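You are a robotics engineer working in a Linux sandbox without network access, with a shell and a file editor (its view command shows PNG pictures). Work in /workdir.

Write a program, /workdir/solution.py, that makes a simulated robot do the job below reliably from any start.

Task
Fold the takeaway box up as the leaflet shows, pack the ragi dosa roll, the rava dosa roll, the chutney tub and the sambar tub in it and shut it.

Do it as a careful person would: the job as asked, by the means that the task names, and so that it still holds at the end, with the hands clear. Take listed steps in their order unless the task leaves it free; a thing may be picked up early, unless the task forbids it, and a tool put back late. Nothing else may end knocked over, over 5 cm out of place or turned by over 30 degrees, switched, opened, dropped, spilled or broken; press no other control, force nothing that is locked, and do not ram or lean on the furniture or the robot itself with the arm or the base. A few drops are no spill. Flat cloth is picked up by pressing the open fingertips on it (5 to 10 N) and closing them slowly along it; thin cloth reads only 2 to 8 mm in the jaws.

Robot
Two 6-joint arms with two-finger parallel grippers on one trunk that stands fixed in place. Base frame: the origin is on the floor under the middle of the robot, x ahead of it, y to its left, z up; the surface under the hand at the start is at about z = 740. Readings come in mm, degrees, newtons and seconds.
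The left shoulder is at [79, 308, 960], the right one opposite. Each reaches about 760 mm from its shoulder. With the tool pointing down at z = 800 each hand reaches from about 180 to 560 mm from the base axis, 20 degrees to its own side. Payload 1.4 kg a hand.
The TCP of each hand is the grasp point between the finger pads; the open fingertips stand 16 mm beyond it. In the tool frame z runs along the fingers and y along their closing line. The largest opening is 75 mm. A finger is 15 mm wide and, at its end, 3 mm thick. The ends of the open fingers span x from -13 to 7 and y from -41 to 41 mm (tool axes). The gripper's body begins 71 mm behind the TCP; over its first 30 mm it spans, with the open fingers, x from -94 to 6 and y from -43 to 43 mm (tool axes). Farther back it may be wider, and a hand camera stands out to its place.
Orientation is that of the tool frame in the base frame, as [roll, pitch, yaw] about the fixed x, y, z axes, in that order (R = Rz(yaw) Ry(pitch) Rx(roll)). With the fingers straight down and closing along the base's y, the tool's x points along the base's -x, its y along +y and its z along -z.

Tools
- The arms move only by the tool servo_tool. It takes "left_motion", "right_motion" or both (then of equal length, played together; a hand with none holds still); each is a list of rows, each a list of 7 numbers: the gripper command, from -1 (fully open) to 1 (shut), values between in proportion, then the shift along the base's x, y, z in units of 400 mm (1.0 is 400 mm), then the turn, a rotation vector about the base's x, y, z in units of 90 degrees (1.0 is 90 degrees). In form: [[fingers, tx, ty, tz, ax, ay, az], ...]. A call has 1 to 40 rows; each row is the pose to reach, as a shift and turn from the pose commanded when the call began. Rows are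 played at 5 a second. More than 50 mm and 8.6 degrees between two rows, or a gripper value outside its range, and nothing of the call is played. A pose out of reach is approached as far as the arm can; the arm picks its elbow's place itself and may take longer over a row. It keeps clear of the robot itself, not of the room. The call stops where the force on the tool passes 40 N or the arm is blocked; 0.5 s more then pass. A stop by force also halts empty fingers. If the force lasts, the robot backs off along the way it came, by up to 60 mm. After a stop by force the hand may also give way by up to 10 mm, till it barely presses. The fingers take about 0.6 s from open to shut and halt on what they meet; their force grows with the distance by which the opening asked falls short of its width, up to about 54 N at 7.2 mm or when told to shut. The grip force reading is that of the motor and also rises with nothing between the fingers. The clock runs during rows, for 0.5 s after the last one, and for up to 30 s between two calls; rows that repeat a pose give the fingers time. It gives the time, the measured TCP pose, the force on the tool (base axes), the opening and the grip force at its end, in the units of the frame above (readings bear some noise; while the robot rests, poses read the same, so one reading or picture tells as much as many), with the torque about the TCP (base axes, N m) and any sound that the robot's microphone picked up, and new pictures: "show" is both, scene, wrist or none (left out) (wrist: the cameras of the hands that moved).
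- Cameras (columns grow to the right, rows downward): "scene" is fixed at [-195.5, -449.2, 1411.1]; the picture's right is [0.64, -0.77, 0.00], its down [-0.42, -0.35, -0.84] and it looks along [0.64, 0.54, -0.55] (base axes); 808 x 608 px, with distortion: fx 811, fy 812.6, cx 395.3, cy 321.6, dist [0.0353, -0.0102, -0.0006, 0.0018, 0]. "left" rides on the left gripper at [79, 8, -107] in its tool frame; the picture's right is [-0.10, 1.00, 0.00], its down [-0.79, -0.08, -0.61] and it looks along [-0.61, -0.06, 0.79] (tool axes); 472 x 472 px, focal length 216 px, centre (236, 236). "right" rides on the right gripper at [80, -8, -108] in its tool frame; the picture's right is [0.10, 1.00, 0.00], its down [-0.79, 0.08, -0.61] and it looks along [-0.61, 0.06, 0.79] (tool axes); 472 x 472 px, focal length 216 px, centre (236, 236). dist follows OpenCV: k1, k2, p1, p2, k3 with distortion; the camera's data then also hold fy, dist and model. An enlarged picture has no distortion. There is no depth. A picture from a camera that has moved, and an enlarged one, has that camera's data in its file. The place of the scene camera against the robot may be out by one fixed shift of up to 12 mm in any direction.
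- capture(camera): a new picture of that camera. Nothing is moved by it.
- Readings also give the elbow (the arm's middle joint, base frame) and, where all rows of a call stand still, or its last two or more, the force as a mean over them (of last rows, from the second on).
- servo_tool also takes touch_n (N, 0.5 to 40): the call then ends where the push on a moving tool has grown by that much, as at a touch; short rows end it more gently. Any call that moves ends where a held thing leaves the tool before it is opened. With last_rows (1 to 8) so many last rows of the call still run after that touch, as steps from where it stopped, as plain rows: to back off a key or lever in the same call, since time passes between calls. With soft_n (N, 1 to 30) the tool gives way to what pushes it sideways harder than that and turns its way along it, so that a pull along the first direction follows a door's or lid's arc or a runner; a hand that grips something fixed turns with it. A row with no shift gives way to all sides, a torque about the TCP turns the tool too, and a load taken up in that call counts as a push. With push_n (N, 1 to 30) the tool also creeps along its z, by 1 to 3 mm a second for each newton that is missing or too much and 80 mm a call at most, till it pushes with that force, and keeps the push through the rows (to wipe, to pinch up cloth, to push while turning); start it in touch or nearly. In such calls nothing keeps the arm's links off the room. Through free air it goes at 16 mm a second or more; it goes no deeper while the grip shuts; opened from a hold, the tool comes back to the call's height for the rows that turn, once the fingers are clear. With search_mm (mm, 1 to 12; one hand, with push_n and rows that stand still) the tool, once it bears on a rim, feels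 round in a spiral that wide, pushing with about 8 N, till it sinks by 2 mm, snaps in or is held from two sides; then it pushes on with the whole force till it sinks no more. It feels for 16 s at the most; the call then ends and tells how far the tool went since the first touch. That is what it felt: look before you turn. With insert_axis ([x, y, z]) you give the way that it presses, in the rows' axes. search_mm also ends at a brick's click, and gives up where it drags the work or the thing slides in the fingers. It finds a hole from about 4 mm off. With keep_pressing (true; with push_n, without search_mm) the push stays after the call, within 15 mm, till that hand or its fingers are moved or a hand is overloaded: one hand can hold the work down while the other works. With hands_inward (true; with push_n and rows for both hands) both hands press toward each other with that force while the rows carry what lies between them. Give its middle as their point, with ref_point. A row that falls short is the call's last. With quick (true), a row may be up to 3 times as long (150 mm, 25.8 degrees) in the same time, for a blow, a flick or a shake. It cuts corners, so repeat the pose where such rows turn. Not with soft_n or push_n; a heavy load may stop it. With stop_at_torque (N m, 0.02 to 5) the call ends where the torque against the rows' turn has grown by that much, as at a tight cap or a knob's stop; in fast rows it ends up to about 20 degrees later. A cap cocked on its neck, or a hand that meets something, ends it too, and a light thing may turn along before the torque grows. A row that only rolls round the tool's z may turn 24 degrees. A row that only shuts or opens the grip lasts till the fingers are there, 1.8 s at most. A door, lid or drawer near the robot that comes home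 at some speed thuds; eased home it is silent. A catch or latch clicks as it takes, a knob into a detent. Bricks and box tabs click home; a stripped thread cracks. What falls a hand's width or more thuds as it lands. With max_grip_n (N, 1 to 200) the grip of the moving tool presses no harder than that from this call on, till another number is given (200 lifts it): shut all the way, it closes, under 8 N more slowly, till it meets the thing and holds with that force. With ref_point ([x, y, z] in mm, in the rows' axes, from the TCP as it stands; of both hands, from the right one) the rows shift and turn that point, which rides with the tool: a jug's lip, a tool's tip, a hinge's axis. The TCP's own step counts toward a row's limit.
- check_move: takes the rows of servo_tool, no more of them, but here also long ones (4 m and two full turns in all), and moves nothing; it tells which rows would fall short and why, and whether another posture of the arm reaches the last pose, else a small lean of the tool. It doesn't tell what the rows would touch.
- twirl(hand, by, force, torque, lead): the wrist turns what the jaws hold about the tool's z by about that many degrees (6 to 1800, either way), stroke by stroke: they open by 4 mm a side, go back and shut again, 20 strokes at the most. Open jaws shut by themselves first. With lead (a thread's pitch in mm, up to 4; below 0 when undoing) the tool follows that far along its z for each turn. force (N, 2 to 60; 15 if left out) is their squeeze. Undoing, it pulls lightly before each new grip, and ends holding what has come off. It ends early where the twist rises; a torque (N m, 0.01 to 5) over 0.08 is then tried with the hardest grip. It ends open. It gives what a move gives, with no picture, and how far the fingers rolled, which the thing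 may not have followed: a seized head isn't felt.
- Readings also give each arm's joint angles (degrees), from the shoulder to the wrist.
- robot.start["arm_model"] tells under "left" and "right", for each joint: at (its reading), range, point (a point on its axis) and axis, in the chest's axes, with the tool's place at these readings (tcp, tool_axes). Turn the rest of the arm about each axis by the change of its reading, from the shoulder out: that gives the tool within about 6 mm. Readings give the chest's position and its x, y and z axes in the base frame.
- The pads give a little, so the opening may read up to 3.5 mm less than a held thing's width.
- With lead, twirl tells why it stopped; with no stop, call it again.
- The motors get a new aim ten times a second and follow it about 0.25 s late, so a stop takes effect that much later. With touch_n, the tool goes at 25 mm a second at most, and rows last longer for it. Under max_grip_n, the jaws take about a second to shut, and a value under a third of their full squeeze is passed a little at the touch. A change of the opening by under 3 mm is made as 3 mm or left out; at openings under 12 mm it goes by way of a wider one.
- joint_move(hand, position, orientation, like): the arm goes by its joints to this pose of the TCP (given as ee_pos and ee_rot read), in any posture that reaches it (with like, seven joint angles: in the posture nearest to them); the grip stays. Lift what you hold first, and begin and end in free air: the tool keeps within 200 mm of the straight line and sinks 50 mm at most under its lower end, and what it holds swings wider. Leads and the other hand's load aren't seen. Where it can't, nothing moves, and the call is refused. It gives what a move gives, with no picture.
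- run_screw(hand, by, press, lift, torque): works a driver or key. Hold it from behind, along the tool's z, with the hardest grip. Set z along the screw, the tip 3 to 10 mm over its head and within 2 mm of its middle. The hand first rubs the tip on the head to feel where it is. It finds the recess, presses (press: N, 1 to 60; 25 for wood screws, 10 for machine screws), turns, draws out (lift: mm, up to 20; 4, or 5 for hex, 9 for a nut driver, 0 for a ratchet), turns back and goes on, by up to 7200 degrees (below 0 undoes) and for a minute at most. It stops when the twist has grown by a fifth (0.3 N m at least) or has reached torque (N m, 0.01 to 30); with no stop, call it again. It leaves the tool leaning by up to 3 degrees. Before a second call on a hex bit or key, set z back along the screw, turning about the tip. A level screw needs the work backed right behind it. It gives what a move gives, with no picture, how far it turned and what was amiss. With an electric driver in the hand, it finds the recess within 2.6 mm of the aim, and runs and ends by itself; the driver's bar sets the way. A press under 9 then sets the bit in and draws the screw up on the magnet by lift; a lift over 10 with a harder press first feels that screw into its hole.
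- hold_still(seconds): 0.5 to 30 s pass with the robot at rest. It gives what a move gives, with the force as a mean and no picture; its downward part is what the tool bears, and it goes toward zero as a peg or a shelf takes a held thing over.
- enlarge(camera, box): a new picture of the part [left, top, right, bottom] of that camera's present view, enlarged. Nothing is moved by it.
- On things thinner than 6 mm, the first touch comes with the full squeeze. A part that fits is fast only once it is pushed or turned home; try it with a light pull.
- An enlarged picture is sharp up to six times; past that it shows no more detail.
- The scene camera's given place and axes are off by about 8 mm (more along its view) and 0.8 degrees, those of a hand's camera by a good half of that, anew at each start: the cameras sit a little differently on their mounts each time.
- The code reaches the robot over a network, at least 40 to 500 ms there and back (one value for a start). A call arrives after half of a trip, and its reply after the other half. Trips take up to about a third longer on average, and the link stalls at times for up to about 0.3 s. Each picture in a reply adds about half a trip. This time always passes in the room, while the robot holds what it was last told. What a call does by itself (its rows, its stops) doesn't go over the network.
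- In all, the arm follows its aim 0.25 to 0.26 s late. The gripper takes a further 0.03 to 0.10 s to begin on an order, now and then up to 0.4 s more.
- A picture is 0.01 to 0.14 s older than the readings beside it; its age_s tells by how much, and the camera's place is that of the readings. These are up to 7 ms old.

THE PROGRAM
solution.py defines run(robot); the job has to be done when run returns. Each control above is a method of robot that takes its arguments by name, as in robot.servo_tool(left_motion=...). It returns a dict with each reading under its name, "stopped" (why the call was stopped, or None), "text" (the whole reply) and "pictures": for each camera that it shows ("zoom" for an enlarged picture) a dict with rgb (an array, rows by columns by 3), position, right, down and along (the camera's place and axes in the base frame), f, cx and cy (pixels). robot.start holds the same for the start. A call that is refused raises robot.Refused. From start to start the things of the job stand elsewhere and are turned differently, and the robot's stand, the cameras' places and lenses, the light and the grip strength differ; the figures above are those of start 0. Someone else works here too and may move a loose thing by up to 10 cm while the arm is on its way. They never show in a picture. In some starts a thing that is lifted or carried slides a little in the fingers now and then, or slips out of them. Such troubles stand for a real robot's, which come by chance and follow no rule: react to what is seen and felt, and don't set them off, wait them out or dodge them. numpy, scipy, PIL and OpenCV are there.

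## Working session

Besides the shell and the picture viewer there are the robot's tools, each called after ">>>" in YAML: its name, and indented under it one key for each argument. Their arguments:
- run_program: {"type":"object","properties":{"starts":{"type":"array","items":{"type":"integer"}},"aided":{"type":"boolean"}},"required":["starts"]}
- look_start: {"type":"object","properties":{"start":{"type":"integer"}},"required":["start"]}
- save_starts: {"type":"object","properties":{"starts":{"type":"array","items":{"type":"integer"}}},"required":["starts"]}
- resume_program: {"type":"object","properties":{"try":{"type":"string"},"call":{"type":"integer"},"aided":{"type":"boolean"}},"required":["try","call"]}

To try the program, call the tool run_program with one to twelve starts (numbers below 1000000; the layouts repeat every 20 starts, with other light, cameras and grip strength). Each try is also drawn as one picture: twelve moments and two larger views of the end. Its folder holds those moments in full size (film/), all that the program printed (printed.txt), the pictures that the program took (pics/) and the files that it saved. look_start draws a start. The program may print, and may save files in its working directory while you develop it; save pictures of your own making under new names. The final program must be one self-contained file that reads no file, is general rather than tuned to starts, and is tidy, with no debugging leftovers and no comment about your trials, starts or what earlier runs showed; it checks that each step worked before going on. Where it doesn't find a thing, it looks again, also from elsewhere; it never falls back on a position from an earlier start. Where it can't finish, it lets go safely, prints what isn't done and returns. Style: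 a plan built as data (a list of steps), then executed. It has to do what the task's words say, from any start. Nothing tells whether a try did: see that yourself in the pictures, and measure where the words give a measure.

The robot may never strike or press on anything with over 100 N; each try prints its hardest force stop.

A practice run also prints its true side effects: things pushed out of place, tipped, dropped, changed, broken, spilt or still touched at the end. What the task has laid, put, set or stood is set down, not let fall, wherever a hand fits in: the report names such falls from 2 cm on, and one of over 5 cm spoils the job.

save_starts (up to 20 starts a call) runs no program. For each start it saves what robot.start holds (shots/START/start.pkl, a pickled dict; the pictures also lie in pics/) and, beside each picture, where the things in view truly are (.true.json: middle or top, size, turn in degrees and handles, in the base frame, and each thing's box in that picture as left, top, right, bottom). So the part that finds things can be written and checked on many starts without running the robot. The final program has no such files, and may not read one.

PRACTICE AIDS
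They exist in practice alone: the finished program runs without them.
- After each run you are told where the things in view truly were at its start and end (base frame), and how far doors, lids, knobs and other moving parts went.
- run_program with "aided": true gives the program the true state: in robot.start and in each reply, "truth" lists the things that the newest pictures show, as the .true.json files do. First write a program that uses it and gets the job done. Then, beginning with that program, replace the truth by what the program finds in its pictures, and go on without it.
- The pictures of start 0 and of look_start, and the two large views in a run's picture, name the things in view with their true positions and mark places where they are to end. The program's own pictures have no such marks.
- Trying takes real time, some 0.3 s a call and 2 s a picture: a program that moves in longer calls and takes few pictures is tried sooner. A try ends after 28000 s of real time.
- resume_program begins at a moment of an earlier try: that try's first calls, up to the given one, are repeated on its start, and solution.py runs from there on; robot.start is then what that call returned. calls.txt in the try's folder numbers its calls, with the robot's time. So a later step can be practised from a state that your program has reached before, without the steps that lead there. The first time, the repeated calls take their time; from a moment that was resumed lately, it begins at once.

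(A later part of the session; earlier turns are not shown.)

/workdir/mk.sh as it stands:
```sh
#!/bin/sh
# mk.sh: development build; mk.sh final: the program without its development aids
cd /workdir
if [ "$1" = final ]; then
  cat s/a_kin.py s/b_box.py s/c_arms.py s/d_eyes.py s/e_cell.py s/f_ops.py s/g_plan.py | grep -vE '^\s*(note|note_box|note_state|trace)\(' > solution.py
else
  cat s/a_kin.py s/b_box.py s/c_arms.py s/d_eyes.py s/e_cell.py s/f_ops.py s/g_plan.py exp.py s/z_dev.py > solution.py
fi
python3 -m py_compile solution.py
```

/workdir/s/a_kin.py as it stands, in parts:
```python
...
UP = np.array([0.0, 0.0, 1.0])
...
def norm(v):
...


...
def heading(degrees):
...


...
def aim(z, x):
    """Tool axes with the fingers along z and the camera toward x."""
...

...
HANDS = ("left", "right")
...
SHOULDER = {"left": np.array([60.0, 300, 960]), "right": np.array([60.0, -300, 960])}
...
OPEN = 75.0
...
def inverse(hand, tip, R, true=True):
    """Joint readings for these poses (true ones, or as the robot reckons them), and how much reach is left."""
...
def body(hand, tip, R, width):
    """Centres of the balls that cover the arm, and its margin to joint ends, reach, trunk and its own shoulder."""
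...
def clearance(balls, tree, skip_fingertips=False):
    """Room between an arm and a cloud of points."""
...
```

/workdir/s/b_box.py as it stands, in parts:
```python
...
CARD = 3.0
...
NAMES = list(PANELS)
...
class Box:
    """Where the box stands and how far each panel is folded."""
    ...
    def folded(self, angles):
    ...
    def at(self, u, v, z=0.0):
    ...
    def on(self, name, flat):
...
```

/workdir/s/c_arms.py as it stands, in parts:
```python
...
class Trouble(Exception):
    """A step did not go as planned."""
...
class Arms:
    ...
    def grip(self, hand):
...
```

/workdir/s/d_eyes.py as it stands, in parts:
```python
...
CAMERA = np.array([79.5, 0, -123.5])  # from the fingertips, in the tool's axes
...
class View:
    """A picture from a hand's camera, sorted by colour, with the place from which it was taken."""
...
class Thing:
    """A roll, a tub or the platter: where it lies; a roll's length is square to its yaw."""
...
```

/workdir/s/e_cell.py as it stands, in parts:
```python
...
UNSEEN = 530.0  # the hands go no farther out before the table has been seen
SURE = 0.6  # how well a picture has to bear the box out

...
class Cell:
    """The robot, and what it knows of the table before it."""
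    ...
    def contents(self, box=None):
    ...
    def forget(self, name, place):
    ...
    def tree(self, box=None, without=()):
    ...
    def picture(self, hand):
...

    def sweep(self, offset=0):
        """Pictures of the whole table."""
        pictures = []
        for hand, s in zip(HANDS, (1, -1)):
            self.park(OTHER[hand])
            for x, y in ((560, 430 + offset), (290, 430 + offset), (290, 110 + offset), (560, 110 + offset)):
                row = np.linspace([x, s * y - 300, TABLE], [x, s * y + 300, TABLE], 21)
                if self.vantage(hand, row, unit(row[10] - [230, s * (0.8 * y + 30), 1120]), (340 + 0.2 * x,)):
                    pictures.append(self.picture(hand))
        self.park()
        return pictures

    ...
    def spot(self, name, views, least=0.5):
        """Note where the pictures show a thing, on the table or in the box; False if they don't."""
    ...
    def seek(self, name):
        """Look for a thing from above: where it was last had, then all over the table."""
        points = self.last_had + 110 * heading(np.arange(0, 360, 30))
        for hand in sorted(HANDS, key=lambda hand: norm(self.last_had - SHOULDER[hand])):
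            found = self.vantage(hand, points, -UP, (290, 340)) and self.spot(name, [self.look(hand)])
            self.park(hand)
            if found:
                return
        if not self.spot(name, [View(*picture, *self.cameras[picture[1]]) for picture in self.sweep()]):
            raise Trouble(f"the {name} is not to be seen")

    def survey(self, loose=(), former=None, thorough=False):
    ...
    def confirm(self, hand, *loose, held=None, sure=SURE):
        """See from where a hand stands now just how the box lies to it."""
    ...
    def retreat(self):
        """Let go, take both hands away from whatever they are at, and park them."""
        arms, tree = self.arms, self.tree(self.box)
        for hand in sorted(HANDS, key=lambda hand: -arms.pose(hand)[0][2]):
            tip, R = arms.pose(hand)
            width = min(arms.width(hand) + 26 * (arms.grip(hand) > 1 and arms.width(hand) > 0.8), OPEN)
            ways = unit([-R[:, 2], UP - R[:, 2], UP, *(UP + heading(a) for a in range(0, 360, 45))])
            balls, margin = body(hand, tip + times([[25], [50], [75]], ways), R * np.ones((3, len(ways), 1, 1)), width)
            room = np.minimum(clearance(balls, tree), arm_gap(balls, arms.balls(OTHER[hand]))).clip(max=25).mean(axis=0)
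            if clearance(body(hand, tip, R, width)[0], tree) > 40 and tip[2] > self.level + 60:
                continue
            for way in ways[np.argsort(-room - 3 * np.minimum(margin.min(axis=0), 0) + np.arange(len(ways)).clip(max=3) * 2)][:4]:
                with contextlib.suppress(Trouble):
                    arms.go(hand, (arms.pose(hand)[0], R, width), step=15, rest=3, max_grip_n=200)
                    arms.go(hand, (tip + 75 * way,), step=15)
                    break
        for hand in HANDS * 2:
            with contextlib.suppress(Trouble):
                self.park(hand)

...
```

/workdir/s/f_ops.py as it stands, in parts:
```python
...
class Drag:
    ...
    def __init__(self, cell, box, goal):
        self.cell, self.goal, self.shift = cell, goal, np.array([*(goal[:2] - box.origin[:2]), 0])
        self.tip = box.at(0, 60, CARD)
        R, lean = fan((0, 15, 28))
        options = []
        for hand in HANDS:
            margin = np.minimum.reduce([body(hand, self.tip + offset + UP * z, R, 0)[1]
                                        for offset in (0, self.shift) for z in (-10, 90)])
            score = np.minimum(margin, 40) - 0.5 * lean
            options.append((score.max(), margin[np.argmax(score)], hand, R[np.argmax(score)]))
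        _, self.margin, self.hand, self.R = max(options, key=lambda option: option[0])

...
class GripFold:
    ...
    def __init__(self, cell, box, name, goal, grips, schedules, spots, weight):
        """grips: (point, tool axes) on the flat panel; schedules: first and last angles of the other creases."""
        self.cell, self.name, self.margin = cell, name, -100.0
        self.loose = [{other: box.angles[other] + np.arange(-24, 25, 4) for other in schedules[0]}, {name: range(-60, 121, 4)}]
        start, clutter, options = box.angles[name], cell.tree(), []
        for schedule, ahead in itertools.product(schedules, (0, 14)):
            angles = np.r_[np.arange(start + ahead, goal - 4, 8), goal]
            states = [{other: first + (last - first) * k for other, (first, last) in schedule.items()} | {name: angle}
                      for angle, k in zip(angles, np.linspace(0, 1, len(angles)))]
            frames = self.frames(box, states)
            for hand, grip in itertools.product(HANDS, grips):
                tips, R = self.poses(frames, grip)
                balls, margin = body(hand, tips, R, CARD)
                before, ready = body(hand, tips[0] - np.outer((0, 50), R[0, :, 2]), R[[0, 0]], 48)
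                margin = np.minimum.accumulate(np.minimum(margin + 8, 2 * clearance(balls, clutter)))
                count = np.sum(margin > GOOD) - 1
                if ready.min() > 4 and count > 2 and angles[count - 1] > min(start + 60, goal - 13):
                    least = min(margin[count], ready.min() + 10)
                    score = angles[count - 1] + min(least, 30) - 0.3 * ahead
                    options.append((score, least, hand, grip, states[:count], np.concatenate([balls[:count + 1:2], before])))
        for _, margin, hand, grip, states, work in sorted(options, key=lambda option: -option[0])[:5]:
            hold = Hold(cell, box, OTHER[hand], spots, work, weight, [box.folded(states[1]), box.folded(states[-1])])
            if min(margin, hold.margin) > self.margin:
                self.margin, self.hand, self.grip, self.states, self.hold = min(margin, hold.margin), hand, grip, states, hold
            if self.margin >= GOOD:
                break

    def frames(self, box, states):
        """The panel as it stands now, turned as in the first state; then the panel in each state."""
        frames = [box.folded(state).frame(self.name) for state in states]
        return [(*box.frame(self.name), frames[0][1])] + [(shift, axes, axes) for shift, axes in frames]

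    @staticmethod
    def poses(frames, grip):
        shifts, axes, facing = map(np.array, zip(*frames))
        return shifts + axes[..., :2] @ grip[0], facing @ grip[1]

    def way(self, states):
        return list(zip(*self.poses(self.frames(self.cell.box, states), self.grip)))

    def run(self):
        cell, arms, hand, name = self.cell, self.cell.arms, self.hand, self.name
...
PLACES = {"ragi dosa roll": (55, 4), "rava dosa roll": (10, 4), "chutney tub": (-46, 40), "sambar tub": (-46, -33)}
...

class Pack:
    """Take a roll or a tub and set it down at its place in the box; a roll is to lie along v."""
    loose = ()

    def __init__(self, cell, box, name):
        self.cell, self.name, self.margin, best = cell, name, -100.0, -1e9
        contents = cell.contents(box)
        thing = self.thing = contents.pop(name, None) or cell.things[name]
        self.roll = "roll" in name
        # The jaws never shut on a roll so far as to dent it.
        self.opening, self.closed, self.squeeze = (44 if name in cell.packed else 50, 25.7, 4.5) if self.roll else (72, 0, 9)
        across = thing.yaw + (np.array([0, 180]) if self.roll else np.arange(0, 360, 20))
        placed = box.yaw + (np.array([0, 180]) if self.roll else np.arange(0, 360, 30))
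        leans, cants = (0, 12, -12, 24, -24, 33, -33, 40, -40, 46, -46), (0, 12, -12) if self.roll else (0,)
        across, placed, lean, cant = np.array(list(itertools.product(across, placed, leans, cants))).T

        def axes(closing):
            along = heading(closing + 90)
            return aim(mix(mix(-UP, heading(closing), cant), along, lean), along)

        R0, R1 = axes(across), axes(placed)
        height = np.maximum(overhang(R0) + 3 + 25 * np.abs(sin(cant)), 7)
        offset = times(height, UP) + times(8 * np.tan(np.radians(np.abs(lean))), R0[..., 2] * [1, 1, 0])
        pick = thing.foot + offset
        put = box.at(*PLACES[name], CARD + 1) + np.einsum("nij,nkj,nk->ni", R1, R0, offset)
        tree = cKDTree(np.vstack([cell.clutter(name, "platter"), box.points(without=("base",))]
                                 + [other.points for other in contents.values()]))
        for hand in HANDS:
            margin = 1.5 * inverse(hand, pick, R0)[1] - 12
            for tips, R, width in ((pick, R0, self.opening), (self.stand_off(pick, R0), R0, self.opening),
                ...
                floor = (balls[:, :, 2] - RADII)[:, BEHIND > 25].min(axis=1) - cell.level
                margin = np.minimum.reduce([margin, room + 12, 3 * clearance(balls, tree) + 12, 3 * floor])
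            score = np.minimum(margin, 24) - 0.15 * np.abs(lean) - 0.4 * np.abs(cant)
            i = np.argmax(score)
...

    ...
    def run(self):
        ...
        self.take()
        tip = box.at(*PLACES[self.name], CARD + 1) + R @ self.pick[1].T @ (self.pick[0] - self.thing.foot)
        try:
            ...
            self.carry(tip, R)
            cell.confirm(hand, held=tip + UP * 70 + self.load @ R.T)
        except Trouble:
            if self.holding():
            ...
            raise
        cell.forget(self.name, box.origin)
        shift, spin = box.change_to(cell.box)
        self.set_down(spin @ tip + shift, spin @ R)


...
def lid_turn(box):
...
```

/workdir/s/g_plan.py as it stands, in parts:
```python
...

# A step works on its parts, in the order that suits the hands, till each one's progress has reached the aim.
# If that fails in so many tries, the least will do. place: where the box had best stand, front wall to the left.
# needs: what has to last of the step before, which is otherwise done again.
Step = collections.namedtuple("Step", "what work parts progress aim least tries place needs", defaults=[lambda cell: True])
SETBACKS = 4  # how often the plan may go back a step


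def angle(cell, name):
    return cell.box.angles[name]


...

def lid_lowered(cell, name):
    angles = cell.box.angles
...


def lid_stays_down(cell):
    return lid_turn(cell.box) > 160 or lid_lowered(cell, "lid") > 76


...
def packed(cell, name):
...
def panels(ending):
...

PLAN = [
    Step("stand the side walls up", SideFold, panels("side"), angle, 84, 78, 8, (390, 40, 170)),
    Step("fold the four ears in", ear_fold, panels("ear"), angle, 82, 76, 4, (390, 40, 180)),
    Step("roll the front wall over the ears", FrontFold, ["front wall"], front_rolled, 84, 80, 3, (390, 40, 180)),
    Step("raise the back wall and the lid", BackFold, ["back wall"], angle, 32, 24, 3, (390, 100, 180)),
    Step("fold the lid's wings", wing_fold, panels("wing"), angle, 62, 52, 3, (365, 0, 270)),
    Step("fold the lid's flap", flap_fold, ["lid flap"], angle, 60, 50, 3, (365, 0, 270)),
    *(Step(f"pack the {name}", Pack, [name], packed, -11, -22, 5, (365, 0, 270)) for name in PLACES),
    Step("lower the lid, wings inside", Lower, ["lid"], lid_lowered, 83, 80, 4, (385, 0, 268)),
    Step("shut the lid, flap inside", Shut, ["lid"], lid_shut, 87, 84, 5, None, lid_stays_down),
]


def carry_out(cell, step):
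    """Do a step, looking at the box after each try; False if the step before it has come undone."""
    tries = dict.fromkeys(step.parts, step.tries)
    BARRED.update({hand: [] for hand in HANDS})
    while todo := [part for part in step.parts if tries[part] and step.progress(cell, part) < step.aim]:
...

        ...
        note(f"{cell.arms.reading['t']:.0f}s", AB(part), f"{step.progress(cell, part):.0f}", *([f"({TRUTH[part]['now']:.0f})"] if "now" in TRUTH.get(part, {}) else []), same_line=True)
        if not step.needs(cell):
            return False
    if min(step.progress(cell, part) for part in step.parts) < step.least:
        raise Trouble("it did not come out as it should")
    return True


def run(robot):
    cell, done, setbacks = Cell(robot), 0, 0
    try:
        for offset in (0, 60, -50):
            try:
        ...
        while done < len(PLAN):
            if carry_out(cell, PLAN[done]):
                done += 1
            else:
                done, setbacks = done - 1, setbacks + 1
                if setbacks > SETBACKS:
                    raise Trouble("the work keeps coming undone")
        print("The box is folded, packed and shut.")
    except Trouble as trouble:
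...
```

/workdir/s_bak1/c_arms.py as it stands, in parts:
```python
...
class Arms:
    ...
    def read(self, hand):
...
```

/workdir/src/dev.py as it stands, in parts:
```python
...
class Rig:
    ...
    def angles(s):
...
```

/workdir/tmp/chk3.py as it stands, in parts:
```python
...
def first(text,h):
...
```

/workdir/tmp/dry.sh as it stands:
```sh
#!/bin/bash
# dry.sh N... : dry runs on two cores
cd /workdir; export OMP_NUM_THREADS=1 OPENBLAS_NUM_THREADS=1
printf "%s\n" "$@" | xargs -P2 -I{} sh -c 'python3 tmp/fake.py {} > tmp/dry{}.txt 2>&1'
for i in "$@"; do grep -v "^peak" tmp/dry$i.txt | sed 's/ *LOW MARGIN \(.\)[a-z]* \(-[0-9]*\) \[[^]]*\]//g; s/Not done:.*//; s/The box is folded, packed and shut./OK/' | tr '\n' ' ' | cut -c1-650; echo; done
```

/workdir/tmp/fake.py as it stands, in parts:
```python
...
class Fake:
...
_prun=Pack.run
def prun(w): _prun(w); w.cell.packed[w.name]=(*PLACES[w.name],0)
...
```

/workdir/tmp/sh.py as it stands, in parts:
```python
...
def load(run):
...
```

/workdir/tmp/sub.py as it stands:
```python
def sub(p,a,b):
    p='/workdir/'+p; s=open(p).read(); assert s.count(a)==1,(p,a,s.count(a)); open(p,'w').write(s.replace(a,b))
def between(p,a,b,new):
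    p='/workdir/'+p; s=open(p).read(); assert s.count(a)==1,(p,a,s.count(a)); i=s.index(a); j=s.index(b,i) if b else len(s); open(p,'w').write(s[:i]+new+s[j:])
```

```bash
cd /workdir && cat tmp/fake.py && python3 - <<'E'
import sys; sys.path.insert(0,'tmp')
from sub import *
# A: always let go
sub('s/e_cell.py','''            width = min(arms.width(hand) + 26 * (arms.grip(hand) > 1 and arms.width(hand) > 0.8), OPEN)
''','''            gripping = arms.grip(hand) > 1 and arms.width(hand) > 0.8
            width = min(arms.width(hand) + 26 * gripping, OPEN)
''')
sub('s/e_cell.py','''            if clearance(body(hand, tip, R, width)[0], tree) > 40 and tip[2] > self.level + 60:
''','''            if not gripping and clearance(body(hand, tip, R, width)[0], tree) > 40 and tip[2] > self.level + 60:
''')
# E: seek
sub('s/e_cell.py','''        if not self.spot(name, [View(*picture, *self.cameras[picture[1]]) for picture in self.sweep()]):
            raise Trouble(f"the {name} is not to be seen")
''','''        for offset in SWEEPS:
            if self.spot(name, [View(*picture, *self.cameras[picture[1]]) for picture in self.sweep(offset)], 0.43):
                return
        raise Trouble(f"the {name} is not to be seen")
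''')
sub('s/e_cell.py','''SURE = 0.6 ''','''SWEEPS = (0, 60, -50)  # how far to the side the hands look the table over, time after time
SURE = 0.6 ''')
sub('s/e_cell.py','def sweep(self, offset=0):','def sweep(self, offset):')
# C
sub('s/f_ops.py','''        self.loose = [{other: box.angles[other] + np.arange(-24, 25, 4) for other in schedules[0]}, {name: range(-60, 121, 4)}]
''','''        self.loose = [{other: box.angles[other] + np.arange(-24, 25, 4) for other in schedules[0]},
                      {name: range(-60 if name.endswith("ear") else -24, 121, 4)}]
''')
# B
between('s/f_ops.py','class Pack:','        contents = cell.contents(box)','''def pack(cell, box, name):
    """A tub that no one grip takes from where it stands into the box is brought nearer first."""
    work = Pack(cell, box, name)
    if work.margin < 5 and "tub" in name and name in cell.things:
        stops = cell.things[name].foot + 130 * heading(np.arange(0, 360, 20))
        crowded = (cell.tree(box).query(stops)[0] < 80) | (stops[:, 0] < cell.table_edge + 60)
        distance = np.minimum(*(norm(stops - shoulder) for shoulder in SHOULDER.values())) + 1000 * crowded
        if distance.min() < 1000:
            fetch = Pack(cell, box, name, stops[np.argmin(distance)])
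            fetch.margin = min(fetch.margin, 5)
            return max(work, fetch, key=lambda option: option.margin)
    return work


class Pack:
    """Take a roll or a tub and set it down at its place in the box, or at a stop on the way; a roll is to lie along v."""
    loose = ()

    def __init__(self, cell, box, name, stop=None):
        self.cell, self.name, self.stop, self.margin, best = cell, name, stop, -100.0, -1e9
''')
sub('s/f_ops.py','(0, 12, -12, 24, -24, 33, -33, 40, -40, 46, -46)','(0, 12, -12, 24, -24, 31, -31, 36, -36, 41, -41, 46, -46)')
sub('s/f_ops.py','''        put = box.at(*PLACES[name], CARD + 1) + np.einsum''','''        put = self.goal(box) + np.einsum''')
sub('s/f_ops.py','''        for hand in HANDS:
            margin = 1.5 * inverse(hand, pick, R0)[1] - 12
''','''        line_of_sight = np.linspace(self.stand_off(pick, R0) + R0 @ CAMERA, pick, 12)[:8]
        in_view = 3 * tree.query(line_of_sight, distance_upper_bound=30)[0].min(axis=0) - 20
        for hand in HANDS:
            margin = np.minimum(1.5 * inverse(hand, pick, R0)[1] - 12, in_view)
''')
sub('s/f_ops.py','[margin, room + 12, 3 * clearance(balls, tree) + 12, 3 * floor]','[margin, room + 12, 4 * room, 3 * clearance(balls, tree) + 12, 3 * floor]')
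sub('s/f_ops.py','''    @staticmethod
    def stand_off(tip, R):''','''    def goal(self, box):
        return box.at(*PLACES[self.name], CARD + 1) if self.stop is None else self.stop + UP

    @staticmethod
    def stand_off(tip, R):''')
sub('s/f_ops.py','''        tip = box.at(*PLACES[self.name], CARD + 1) + R @ self.pick''','''        tip = self.goal(box) + R @ self.pick''')
sub('s/f_ops.py','''            cell.confirm(hand, held=tip + UP * 70 + self.load @ R.T)
''','''            if self.stop is None:
                cell.confirm(hand, held=tip + UP * 70 + self.load @ R.T)
''')
sub('s/f_ops.py','''        cell.forget(self.name, box.origin)
''','''        cell.forget(self.name, box.origin if self.stop is None else self.stop)
''')
# D
between('s/g_plan.py','# A step works on its parts','def angle(','''# A step works on its parts, in the order that suits the hands, till each one's progress has reached the aim.
# If that fails in so many tries, the least will do. place: where the box had best stand, front wall to the left.
# undone: tells whether later work has spoilt the step, so that it has to be done again.
Step = collections.namedtuple("Step", "what work parts progress aim least tries place undone", defaults=[lambda cell: False])
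SETBACKS = 5  # how often the plan may go back


''')
sub('s/g_plan.py','''def lid_stays_down(cell):
    return lid_turn(cell.box) > 160 or lid_lowered(cell, "lid") > 76
''','''def lid_sprang_up(cell):
    return lid_turn(cell.box) < 160 and lid_lowered(cell, "lid") < 76
''')
sub('s/g_plan.py','''def lid_lowered(cell, name):''','''def back_fell(cell):
    return angle(cell, "back wall") < 20 and not cell.packed


def lid_lowered(cell, name):''')
between('s/g_plan.py','PLAN = [','    tries = dict','''PLAN = [
    Step("stand the side walls up", SideFold, panels("side"), angle, 84, 78, 9, (390, 40, 170)),
    Step("fold the four ears in", ear_fold, panels("ear"), angle, 82, 76, 5, (390, 40, 180)),
    Step("roll the front wall over the ears", FrontFold, ["front wall"], front_rolled, 84, 80, 6, (390, 40, 180)),
    Step("raise the back wall and the lid", BackFold, ["back wall"], angle, 32, 24, 4, (390, 100, 180), back_fell),
    Step("fold the lid's wings", wing_fold, panels("wing"), angle, 62, 52, 4, (365, 0, 270)),
    Step("fold the lid's flap", flap_fold, ["lid flap"], angle, 60, 50, 4, (365, 0, 270)),
    *(Step(f"pack the {name}", pack, [name], packed, -11, -22, 7, (365, 0, 270)) for name in PLACES),
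    Step("lower the lid, wings inside", Lower, ["lid"], lid_lowered, 83, 80, 5, (385, 0, 268), lid_sprang_up),
    Step("shut the lid, flap inside", Shut, ["lid"], lid_shut, 87, 84, 6, None),
]


def carry_out(cell, index):
    """Do a step of the plan, looking at the box after each try; tells with which step to go on."""
    step = PLAN[index]
''')
sub('s/g_plan.py','''        if not step.needs(cell):
            return False
''','''        for earlier in range(index):
            if PLAN[earlier].undone(cell):
                return earlier
''')
sub('s/g_plan.py','''    return True


def run''','''    return index + 1


def run''')
sub('s/g_plan.py','for offset in (0, 60, -50):','for offset in SWEEPS:')
sub('s/g_plan.py','''            if carry_out(cell, PLAN[done]):
                done += 1
            else:
                done, setbacks = done - 1, setbacks + 1
                if setbacks > SETBACKS:
                    raise Trouble("the work keeps coming undone")
''','''            before, done = done, carry_out(cell, done)
            setbacks += done < before
            if setbacks > SETBACKS:
                raise Trouble("the work keeps coming undone")
''')
E
./mk.sh; cat tmp/mkexp.sh
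```

```text
"""offline dry run: ideal arms, box follows the program's expectations"""
import sys,pickle,time,json,glob,os
sys.path.insert(0,'/workdir/tmp'); os.chdir('/workdir')
src=open('/workdir/solution.py').read(); G={}; exec(src,G); globals().update({k:v for k,v in G.items() if not k.startswith('__')})
from lay2 import truth
def known(i):
    """what the robot saw of this layout in its latest run"""
    for f in sorted(glob.glob('runs/*/states.pkl'))[::-1]:
        if int(f.split('start')[1].split('/')[0])%20==i:
            S=pickle.load(open(f,'rb'))
            if S and S[0][1].startswith('stand the') : return S[0][2]
class Fake:
    class Refused(Exception): pass
    def __init__(s,i):
        s.start=pickle.load(open(f'shots/{i}/start.pkl','rb')); s.r=dict(s.start); s.T=truth(i); s.calls=0; s.i=i
    def servo_tool(s,**k):
        r=dict(s.r); s.calls+=1
        for h in HANDS:
            m=k.get(h+'_motion')
            if not m: continue
            m=np.array(m); assert len(m)<=40
            P=np.vstack([[0,0,0],m[:,1:4]*400]); Rr=Rotation.from_rotvec(np.vstack([[0,0,0],m[:,4:]*np.pi/2]))
            assert norm(np.diff(P,axis=0)).max()<=50 and np.degrees((Rr[1:]*Rr[:-1].inv()).magnitude()).max()<=8.6
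            R0=Rotation.from_euler('xyz',r[h+'_ee_rot'],degrees=True); Rs=(Rr*R0).as_matrix(); tips=r[h+'_ee_pos']+P+Rs@TIP
            mg=body(h,tips,Rs,0)[1][1:].min()
            if mg<-3: print(' LOW MARGIN',h,round(mg),tips[-1],end='')
            r[h+'_ee_pos']=r[h+'_ee_pos']+P[-1]; r[h+'_ee_rot']=(Rr[-1]*R0).as_euler('xyz',degrees=True)
            if 'max_grip_n' in k: s.least={4.5:27,9:56}.get(k['max_grip_n'],2); s.h=h
            r[h+'_width']=max(s.least if getattr(s,'h',0)==h else 2,(1-m[-1,0])*37.5)
            r[h+'_finger_force']=5.0*(r[h+'_width']>(1-m[-1,0])*37.5+0.3)
        r['t']+=len(m if m is not None else k['left_motion'])/5+.8; r['text']=''; r['stopped']=None; r.pop('truth',None); s.r=r; return r
def explore(cell,offset):
    T=cell.robot.T; b=T['takeaway box']; k=known(cell.robot.i)
    if k:
        restore(cell,k)
        for z in ZEROS.values(): z[:]=0
    else:
        cell.box=Box(*b['centre'][:2],b['yaw'],740); cell.fixtures=np.array([[2000.,0,0]]); cell.table_edge=150; print('(no leaflet)',end='')
        for n in PLACES: cell.things[n]=Thing(n,*T[n]['centre'][:2],T[n]['yaw'],740+4*('roll' in n))
        a,c=cell.things['ragi dosa roll'],cell.things['rava dosa roll']; cell.things['platter']=Thing('platter',*((a.foot+c.foot)/2)[:2],a.yaw,740)
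    cell.park()
def spot_(cell,name,views,least=0):
    w=cell.work; cell.things[name]=w.thing; return True
_take=Pack.take
def take(w): w.cell.work=w; _take(w)
_prun=Pack.run
def prun(w): _prun(w); w.cell.packed[w.name]=(*PLACES[w.name],0)
Pack.take,Pack.run=take,prun
Cell.explore=explore; Cell.spot=spot_; Cell.look=lambda *a:type('V',(),{'eye':np.array([0,0,2000.])}); Cell.survey=Cell.confirm=lambda *a,**k:None
G['trace']=lambda *a:0; SideFold.lift=SideFold.pry=lambda *a:True
Lane.feel_table=lambda s,x,l,w:s.put(x,0,l,w)
def note_(*w,quiet=False,same_line=False):
    if w[0]=='arrange': print(AB(w[1] or 'N O N E'),'%.0f'%w[3],*(['->%.0f,%.0f,%.0f'%tuple(w[4])] if w[4] is not None else []),end=' | ',flush=True)
G['note']=note_
if __name__=='__main__':
  for i in map(int,sys.argv[1:]):
    t=time.time(); f=Fake(i); print(f'== {i}',end=' ')
    G['_run'](f)
    print('   calls',f.calls,'cpu',round(time.time()-t))
  import resource; print('peak MB',resource.getrusage(resource.RUSAGE_SELF).ru_maxrss//1024)
#!/bin/sh
# mkexp.sh RUN CALL FIRST_STEP [N_STEPS] : exp.py that goes on from a saved state
cat > /workdir/exp.py <<E


def run(robot):
    cell = Cell(robot)
    restore(cell, [s for n, _, s in pickle.load(open("/workdir/runs/$1/states.pkl", "rb")) if n == $2][0])
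    try:
        for step in PLAN[$3:][:${4:-99}]:
            carry_out(cell, step)
    except Trouble as trouble:
        print("stopped", trouble)
        cell.retreat()
E
/workdir/mk.sh
```

```bash
cd /workdir && python3 - <<'E'
import sys; sys.path.insert(0,'tmp')
from sub import *
sub('tmp/fake.py',"def prun(w): _prun(w); w.cell.packed[w.name]=(*PLACES[w.name],0)","""def prun(w):
    _prun(w)
    if w.stop is None: w.cell.packed[w.name]=(*PLACES[w.name],0)
    else: print('STAGED',w.stop,end=' '); w.cell.things[w.name]=Thing(w.name,*w.stop[:2],0,740)""")
sub('tmp/mkexp.sh','''        for step in PLAN[$3:][:${4:-99}]:
            carry_out(cell, step)''','''        index = $3
        while index < min(len(PLAN), $3 + ${4:-99}):
            index = carry_out(cell, index)''')
E
time tmp/dry.sh 12 10 7 0 1 4
```

```text
== 12 rs 15 ->410,40,178 | rs 19 | ls 15 ->350,60,170 |lbe 33 ->390,40,180 | lfe 31 | rfe 30 | rfe 30 | rbe 20 | rbe 24 | fw 32 | fw 32 | fw 32 | fw 32 | fw 32 | fw 32 | bw 26 ->390,100,180 | rlw 17 ->365,0,260 | llw 15 ->365,-40,280 | lf 18 | rdr 42 | rdr 23 | ct 14 | st 30 | l 20 ->385,0,268 | l 18 | OK    calls 667 cpu 56 

== 10 rs 19 ->410,40,147 | ls 15 |rs 20 ->430,40,150 | lfe 28 ->390,40,170 | rfe 30 | rfe 28 | lbe 22 | rbe 20 ->410,40,170 | rbe 20 | fw 26 | fw 26 | fw 26 | fw 26 | fw 26 | fw 26 | bw 26 ->390,100,180 | llw 14 ->405,0,280 | rlw 19 ->405,20,250 | lf 21 | rdr 27 | rdr 26 | ct 42 | st 12 | l 20 ->385,0,268 | l 18 | OK    calls 678 cpu 191 

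== 7 ls 19 |rs 23 ->370,40,160 | rfe 26 | lbe 21 | lfe 31 ->350,60,170 | rbe 20 ->410,180,170 | rbe 17 ->390,80,160 | fw 30 ->350,60,170 | fw 34 | fw 34 | fw 34 | fw 34 | fw 34 | bw 16 ->370,160,170 | llw 14 ->365,0,280 | rlw 15 ->365,40,260 | lf 18 | rdr 25 | rdr 28 | ct 47 | st 25 | l 24 | l 18 | OK    calls 663 cpu 44 

== 0 rs 24 ->370,100,158 | rs 18 | ls 14 ->350,100,160 |rfe 30 | lfe 29 | lfe 30 |lbe 22 | lbe 24 | rbe 16 ->390,240,180 | rbe 17 ->390,40,150 | fw 15 ->350,20,160 | fw 19 | fw 19 | fw 19 | fw 19 | fw 19 | bw 16 ->370,200,170 | rlw 17 ->365,0,260 | llw 14 ->365,-40,280 | lf 18 | rdr 25 | rdr 28 | ct 36 | st 30 | l 20 ->385,0,268 | l 18 | OK    calls 701 cpu 47 

== 1 rs 15 | ls 15 ->350,-60,190 |lfe 33 ->390,-20,180 | lbe 32 | rfe 31 | rfe 34 | rbe 20 | rbe 25 | fw 29 | fw 29 | fw 29 | fw 29 | fw 29 | fw 29 | bw 26 ->390,100,180 | rlw 17 ->365,0,260 | llw 14 ->365,-40,280 | lf 18 | rdr 25 | rdr 28 | ct 31 | st 30 | l 20 ->385,0,268 | l 18 | OK    calls 661 cpu 54 

== 4 ls 16 ->370,60,177 | ls 28 |rs 15 ->390,60,170 | lfe 32 | rfe 23 | rfe 34 | lbe 18 | rbe 16 ->390,40,180 | rbe 24 | fw 18 ->390,40,170 | fw 22 | fw 22 | fw 22 | fw 22 | fw 22 | bw 26 ->390,100,180 | llw 14 ->365,0,280 | rlw 14 ->365,40,260 | lf 18 |rdr 25 | rdr 28 | ct 47 | st 30 | l 24 | l 18 | OK    calls 668 cpu 51 

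real	4m2.348s
user	7m15.345s
sys	0m6.719s
```

```bash
cd /workdir && python3 - <<'E'
import pickle,glob,numpy as np
for f in sorted(glob.glob('runs/0[78][0-9]*/log.pkl')):
    last={}; out=[]
    for rows,r in pickle.load(open(f,'rb')):
        hands=[np.array(r[h+'_ee_pos']) for h in ('left','right')]
        for t in r.get('truth',[]):
            n=t['name']
            if n.startswith('takeaway box ') or 'centre' not in t: continue
            c=np.array(t['centre'])
            if n in last:
                d=np.linalg.norm(c-last[n][0])
                far=min(np.linalg.norm(h-c) for h in hands)>(230 if 'box' in n else 110) and min(np.linalg.norm(h-last[n][0]) for h in last[n][1])>(230 if 'box' in n else 110)
                if d>25 and far and 'takeaway' in n or (d>25 and far and np.linalg.norm(last[n][0][:2]-last.get('takeaway box',(np.zeros(3),))[0][:2])>130 and d<130): out.append(f"{r['t']:.0f}s {n} {d:.0f}")
            last[n]=(c,hands)
    if out: print(f.split('/')[1],out)
E
cat > tmp/fake12.py <<'E'
exec(open('/workdir/tmp/fake.py').read().split("if __name__")[0])
_e=Cell.explore
def ex(cell,o):
    _e(cell,o); t=cell.things['chutney tub']; cell.things['chutney tub']=Thing('chutney tub',t.foot[0]+15,t.foot[1]+25,0,740)
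    cell.box=Box(360,0,270,740,{n:90 for n in NAMES[1:]}).folded({'back wall':40,'lid':38,'lid flap':65,'left lid wing':70,'right lid wing':70}); cell.arms.clicks=2
    for n in list(PLACES)[:2]: cell.things.pop(n); cell.packed[n]=(*PLACES[n],0)
Cell.explore=ex
f=Fake(12); t=time.time(); G['_run'](f); print(time.time()-t)
E
python3 tmp/fake12.py
```

```text
072_start15 ['1211s sambar tub 118']
083_start69 ['1355s sambar tub 114']
ct 9 | STAGED [519.3 550.  740. ] ct 30 | st 30 | l 24 | l 18 | The box is folded, packed and shut.
254.9546763896942
```

```bash
cd /workdir && : > exp.py && ./mk.sh && rm -rf s_bak9 && cp -r s s_bak9
```

```text
(no output)
```

>>> run_program:
  starts: [107,112,110,100,101,104,105,106,114,115,117,118]
  aided: true

```text
start 107: the program ran to its end; ended at 1520 s after 777 calls; force stops 2, the hardest at 43 N; side effects: none; picture: runs/085_start107/film.png
truly, at the start (base frame, mm): takeaway box middle [327.0, 103.0, 741.0], turned 169.0 degrees; ragi dosa roll middle [580.0, -230.0, 756.0], turned -153.0 degrees; takeaway box inside top [326.0, 102.0, 743.0], turned 169.0 degrees; rava dosa roll middle [526.0, -256.0, 756.0], turned -156.0 degrees; chutney tub middle [352.0, 462.0, 754.0], turned 136.0 degrees; sambar tub middle [599.0, 492.0, 754.0], turned 129.0 degrees; takeaway box wall top middle [355.0, 254.0, 741.0], turned to -0.0 degrees (shut 90.0, open 0.0); takeaway box front wall middle [350.0, 225.0, 741.0], turned to -0.0 degrees (shut 90.0, open 0.0); takeaway box inner wall middle [361.0, 283.0, 741.0], turned to -0.0 degrees (shut 90.0, open 0.0); takeaway box right front ear middle [234.0, 246.0, 741.0], turned to -0.0 degrees (shut 90.0, open 0.0); takeaway box right side middle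 [211.0, 126.0, 741.0], turned to 0.0 degrees (shut 90.0, open 0.0); takeaway box left front ear middle [466.0, 202.0, 741.0], turned to -0.0 degrees (shut 90.0, open 0.0); takeaway box left side middle [443.0, 81.0, 741.0], turned to 0.0 degrees (shut 90.0, open 0.0); takeaway box lid flap middle [260.0, -245.0, 741.0], turned to 0.0 degrees (shut 90.0, open 0.0); steel dosa platter middle [553.0, -243.0, 744.0], turned -155.0 degrees; takeaway box right back ear middle [188.0, 5.0, 741.0], turned to 0.0 degrees (shut 90.0, open 0.0)
truly, at the end (base frame, mm): takeaway box inside top [358.0, -8.0, 743.0], turned -79.0 degrees; takeaway box right side middle [374.0, -99.0, 768.0], turned to 89.5 degrees (shut 90.0, open 0.0); takeaway box left side middle [339.0, 81.0, 768.0], turned to 91.0 degrees (shut 90.0, open 0.0); steel dosa platter middle [553.0, -243.0, 744.0], turned -155.0 degrees; takeaway box right lid wing middle [376.0, -94.0, 770.0], turned to 88.0 degrees (shut 90.0, open 0.0); takeaway box left lid wing middle [342.0, 78.0, 770.0], turned to 88.2 degrees (shut 90.0, open 0.0); takeaway box wall top middle [264.0, -27.0, 795.0], turned to 88.3 degrees (shut 90.0, open 0.0); takeaway box front wall middle [261.0, -27.0, 768.0], turned to 89.5 degrees (shut 90.0, open 0.0); takeaway box inner wall middle [268.0, -26.0, 769.0], turned to 91.0 degrees (shut 90.0, open 0.0); takeaway box lid flap middle [272.0, -25.0, 766.0], turned to 87.0 degrees (shut 90.0, open 0.0); takeaway box lid middle [362.0, -8.0, 791.0], turned to 93.1 degrees (shut 90.0, open 0.0); leaflet middle [669.0, 196.0, 873.0], turned -94.0 degrees; takeaway box back wall middle [451.0, 10.0, 768.0], turned to 88.9 degrees (shut 90.0, open 0.0)
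truly, parts that move: takeaway box wall top turns from 90 (shut) to 0 (open) degrees: -0 at the start, -0 to 97.6 on the way, 88.3 at the end; takeaway box front wall turns from 90 (shut) to 0 (open) degrees: -0 at the start, -0 to 90.5 on the way, 89.5 at the end; takeaway box inner wall turns from 90 (shut) to 0 (open) degrees: -0 at the start, -0 to 108.9 on the way, 91 at the end; takeaway box right front ear turns from 90 (shut) to 0 (open) degrees: -0 at the start, -70.8 to 163.7 on the way, 89.6 at the end; takeaway box right side turns from 90 (shut) to 0 (open) degrees: 0 at the start, 0 to 160.6 on the way, 89.5 at the end; takeaway box left front ear turns from 90 (shut) to 0 (open) degrees: -0 at the start, -76.4 to 156.2 on the way, 89.6 at the end; takeaway box left side turns from 90 (shut) to 0 (open) degrees: 0 at the start, 0 to 161.3 on the way, 91 at the end; takeaway box lid flap turns from 90 (shut) to 0 (open) degrees: 0 at the start, -28.7 to 120.3 on the way, 87 at the end
131s ls 89 (90) | 223s rs 57 (55) | 288s rs 90 (88) | 346s rfe 91 (91) | 403s lbe 83 (82) | 477s lfe 85 (88) | 551s rbe 18 (20) | 619s rbe 49 (48) | 691s rbe 91 (90) | front wall: stopped in row 3 (left hand): the force on the tool passed its limit at 40 N (the readings are from after the stop); the commanded pose is now the measured one
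791s fw -2 (0) | 904s fw 89 (90) | 980s bw 45 (43) | 1064s rlw 80 (81) | left lid wing: stopped in row 8 (right hand): the force on the tool passed its limit at 43 N (the readings are from after the stop); the commanded pose is now the measured one
1126s llw -0 (0) | 1185s llw 78 (78) | 1239s lf 67 (67) | 1284s rdr -1 | 1327s rdr -2 | 1371s ct -2 | 1416s st -6 | 1460s l 95 (66) | 1520s l 89 (93) | The box is folded, packed and shut.

start 112: the program ran to its end; ended at 518 s after 251 calls; force stops 2, the hardest at 40 N; side effects: none; picture: runs/085_start112/film.png
truly, at the start (base frame, mm): takeaway box middle [393.0, 252.0, 741.0], turned 178.0 degrees; ragi dosa roll middle [677.0, -238.0, 756.0], turned -45.0 degrees; takeaway box inside top [393.0, 250.0, 743.0], turned 178.0 degrees; rava dosa roll middle [718.0, -282.0, 756.0], turned -48.0 degrees; chutney tub middle [636.0, 567.0, 754.0], turned 77.0 degrees; sambar tub middle [353.0, 560.0, 754.0], turned -38.0 degrees; takeaway box right lid wing middle [277.0, 10.0, 741.0], turned to 0.0 degrees (shut 90.0, open 0.0); takeaway box lid middle [385.0, 10.0, 741.0], turned to 0.0 degrees (shut 90.0, open 0.0); takeaway box lid flap middle [381.0, -103.0, 741.0], turned to 0.0 degrees (shut 90.0, open 0.0); takeaway box right back ear middle [271.0, 133.0, 741.0], turned to 0.0 degrees (shut 90.0, open 0.0); takeaway box back wall middle [389.0, 128.0, 741.0], turned to -0.0 degrees (shut 90.0, open 0.0); takeaway box right front ear middle [279.0, 378.0, 741.0], turned to -0.0 degrees (shut 90.0, open 0.0); takeaway box inner wall middle [399.0, 434.0, 741.0], turned to -0.0 degrees (shut 90.0, open 0.0); takeaway box left lid wing middle [493.0, 3.0, 741.0], turned to 0.0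 degrees (shut 90.0, open 0.0); takeaway box wall top middle [398.0, 405.0, 741.0], turned to -0.0 degrees (shut 90.0, open 0.0); takeaway box front wall middle [397.0, 375.0, 741.0], turned to -0.0 degrees (shut 90.0, open 0.0)
truly, at the end (base frame, mm): takeaway box middle [393.0, 95.0, 741.0], turned 177.0 degrees; ragi dosa roll middle [677.0, -238.0, 756.0], turned -45.0 degrees; takeaway box inside top [392.0, 94.0, 743.0], turned 177.0 degrees; rava dosa roll middle [718.0, -282.0, 756.0], turned -48.0 degrees; chutney tub middle [636.0, 567.0, 754.0], turned 77.0 degrees; takeaway box lid flap middle [375.0, -259.0, 742.0], turned to 0.0 degrees (shut 90.0, open 0.0); takeaway box inner wall middle [402.0, 278.0, 742.0], turned to -0.0 degrees (shut 90.0, open 0.0); takeaway box right front ear middle [281.0, 224.0, 742.0], turned to 0.2 degrees (shut 90.0, open 0.0); takeaway box wall top middle [400.0, 248.0, 742.0], turned to -0.1 degrees (shut 90.0, open 0.0); takeaway box front wall middle [399.0, 218.0, 742.0], turned to 0.0 degrees (shut 90.0, open 0.0); takeaway box right lid wing middle [273.0, -144.0, 742.0], turned to 0.1 degrees (shut 90.0, open 0.0); takeaway box lid middle [381.0, -146.0, 741.0], turned to 0.0 degrees (shut 90.0, open 0.0); takeaway box left front ear middle [508.0, 206.0, 768.0], turned to -39.4 degrees (shut 90.0, open 0.0); takeaway box right side middle [275.0, 101.0, 742.0], turned to 0.3 degrees (shut 90.0, open 0.0); takeaway box left lid wing middle [488.0, -155.0, 742.0], turned to 0.1 degrees (shut 90.0, open 0.0); takeaway box left side middle [484.0, 91.0, 768.0], turned to 90.8 degrees (shut 90.0, open 0.0)
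truly, parts that move: takeaway box right lid wing turns from 90 (shut) to 0 (open) degrees: 0 at the start, 0 to 0.1 on the way, 0.1 at the end; takeaway box lid turns from 90 (shut) to 0 (open) degrees: 0 at the start, -0.1 to 0 on the way, 0 at the end; takeaway box lid flap turns from 90 (shut) to 0 (open) degrees: 0 at the start, 0 to 0.1 on the way, 0 at the end; takeaway box right back ear turns from 90 (shut) to 0 (open) degrees: 0 at the start, 0 to 0.3 on the way, 0.3 at the end; takeaway box back wall turns from 90 (shut) to 0 (open) degrees: -0 at the start, -0 to 0.1 on the way, -0 at the end; takeaway box right front ear turns from 90 (shut) to 0 (open) degrees: -0 at the start, -0 to 0.3 on the way, 0.2 at the end; takeaway box inner wall turns from 90 (shut) to 0 (open) degrees: -0 at the start, -0 to -0 on the way, -0 at the end; takeaway box left lid wing turns from 90 (shut) to 0 (open) degrees: 0 at the start, 0 to 0.1 on the way, 0.1 at the end
right side: the box is not where it was
124s rs -1 (0) | right side: the box is not where it was
157s rs -0 (0) | right side: the box is not where it was
191s rs -1 (0) | right side: the box is not where it was
226s rs -0 (0) | right side: the box is not where it was
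260s rs -0 (0) | right side: the box is not where it was
295s rs -1 (0) | right side: the box is not where it was
329s rs -0 (0) | right side: the box is not where it was
362s rs -1 (0) | right side: the box is not where it was
396s rs -0 (0) | 518s ls 91 (91) | Stopped, as it did not come out as it should. Not done: stand the side walls up; fold the four ears in; roll the front wall over the ears; raise the back wall and the lid; fold the lid's wings; fold the lid's flap; pack the ragi dosa roll; pack the rava dosa roll; pack the chutney tub; pack the sambar tub; lower the lid, wings inside; shut the lid, flap inside

start 110: the program ran to its end; ended at 1724 s after 760 calls; force stops 0; side effects: none; picture: runs/085_start110/film.png
truly, at the start (base frame, mm): takeaway box middle [546.0, 139.0, 741.0], turned 147.0 degrees; ragi dosa roll middle [604.0, -279.0, 756.0], turned -106.0 degrees; takeaway box inside top [545.0, 138.0, 743.0], turned 147.0 degrees; rava dosa roll middle [586.0, -336.0, 756.0], turned -109.0 degrees; chutney tub middle [436.0, 447.0, 754.0], turned -157.0 degrees; sambar tub middle [661.0, 528.0, 754.0], turned -24.0 degrees; steel dosa platter middle [595.0, -307.0, 744.0], turned -108.0 degrees; takeaway box lid flap middle [354.0, -160.0, 741.0], turned to 0.0 degrees (shut 90.0, open 0.0); takeaway box left lid wing middle [505.0, -125.0, 741.0], turned to 0.0 degrees (shut 90.0, open 0.0); takeaway box right front ear middle [513.0, 306.0, 741.0], turned to -0.0 degrees (shut 90.0, open 0.0); takeaway box right side middle [446.0, 203.0, 741.0], turned to 0.0 degrees (shut 90.0, open 0.0)
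truly, at the end (base frame, mm): takeaway box middle [364.0, -3.0, 741.0], turned -90.0 degrees; takeaway box right side middle [365.0, -94.0, 768.0], turned to 91.1 degrees (shut 90.0, open 0.0); takeaway box left side middle [364.0, 89.0, 768.0], turned to 89.9 degrees (shut 90.0, open 0.0); takeaway box right lid wing middle [367.0, -90.0, 770.0], turned to 88.2 degrees (shut 90.0, open 0.0); takeaway box left lid wing middle [367.0, 85.0, 770.0], turned to 88.1 degrees (shut 90.0, open 0.0); steel dosa platter middle [595.0, -307.0, 744.0], turned -108.0 degrees; takeaway box wall top middle [271.0, -3.0, 795.0], turned to 90.3 degrees (shut 90.0, open 0.0); takeaway box inner wall middle [275.0, -3.0, 768.0], turned to 88.9 degrees (shut 90.0, open 0.0); takeaway box front wall middle [267.0, -3.0, 768.0], turned to 89.5 degrees (shut 90.0, open 0.0); takeaway box lid flap middle [278.0, -3.0, 766.0], turned to 87.5 degrees (shut 90.0, open 0.0); takeaway box lid middle [370.0, -3.0, 791.0], turned to 92.6 degrees (shut 90.0, open 0.0)
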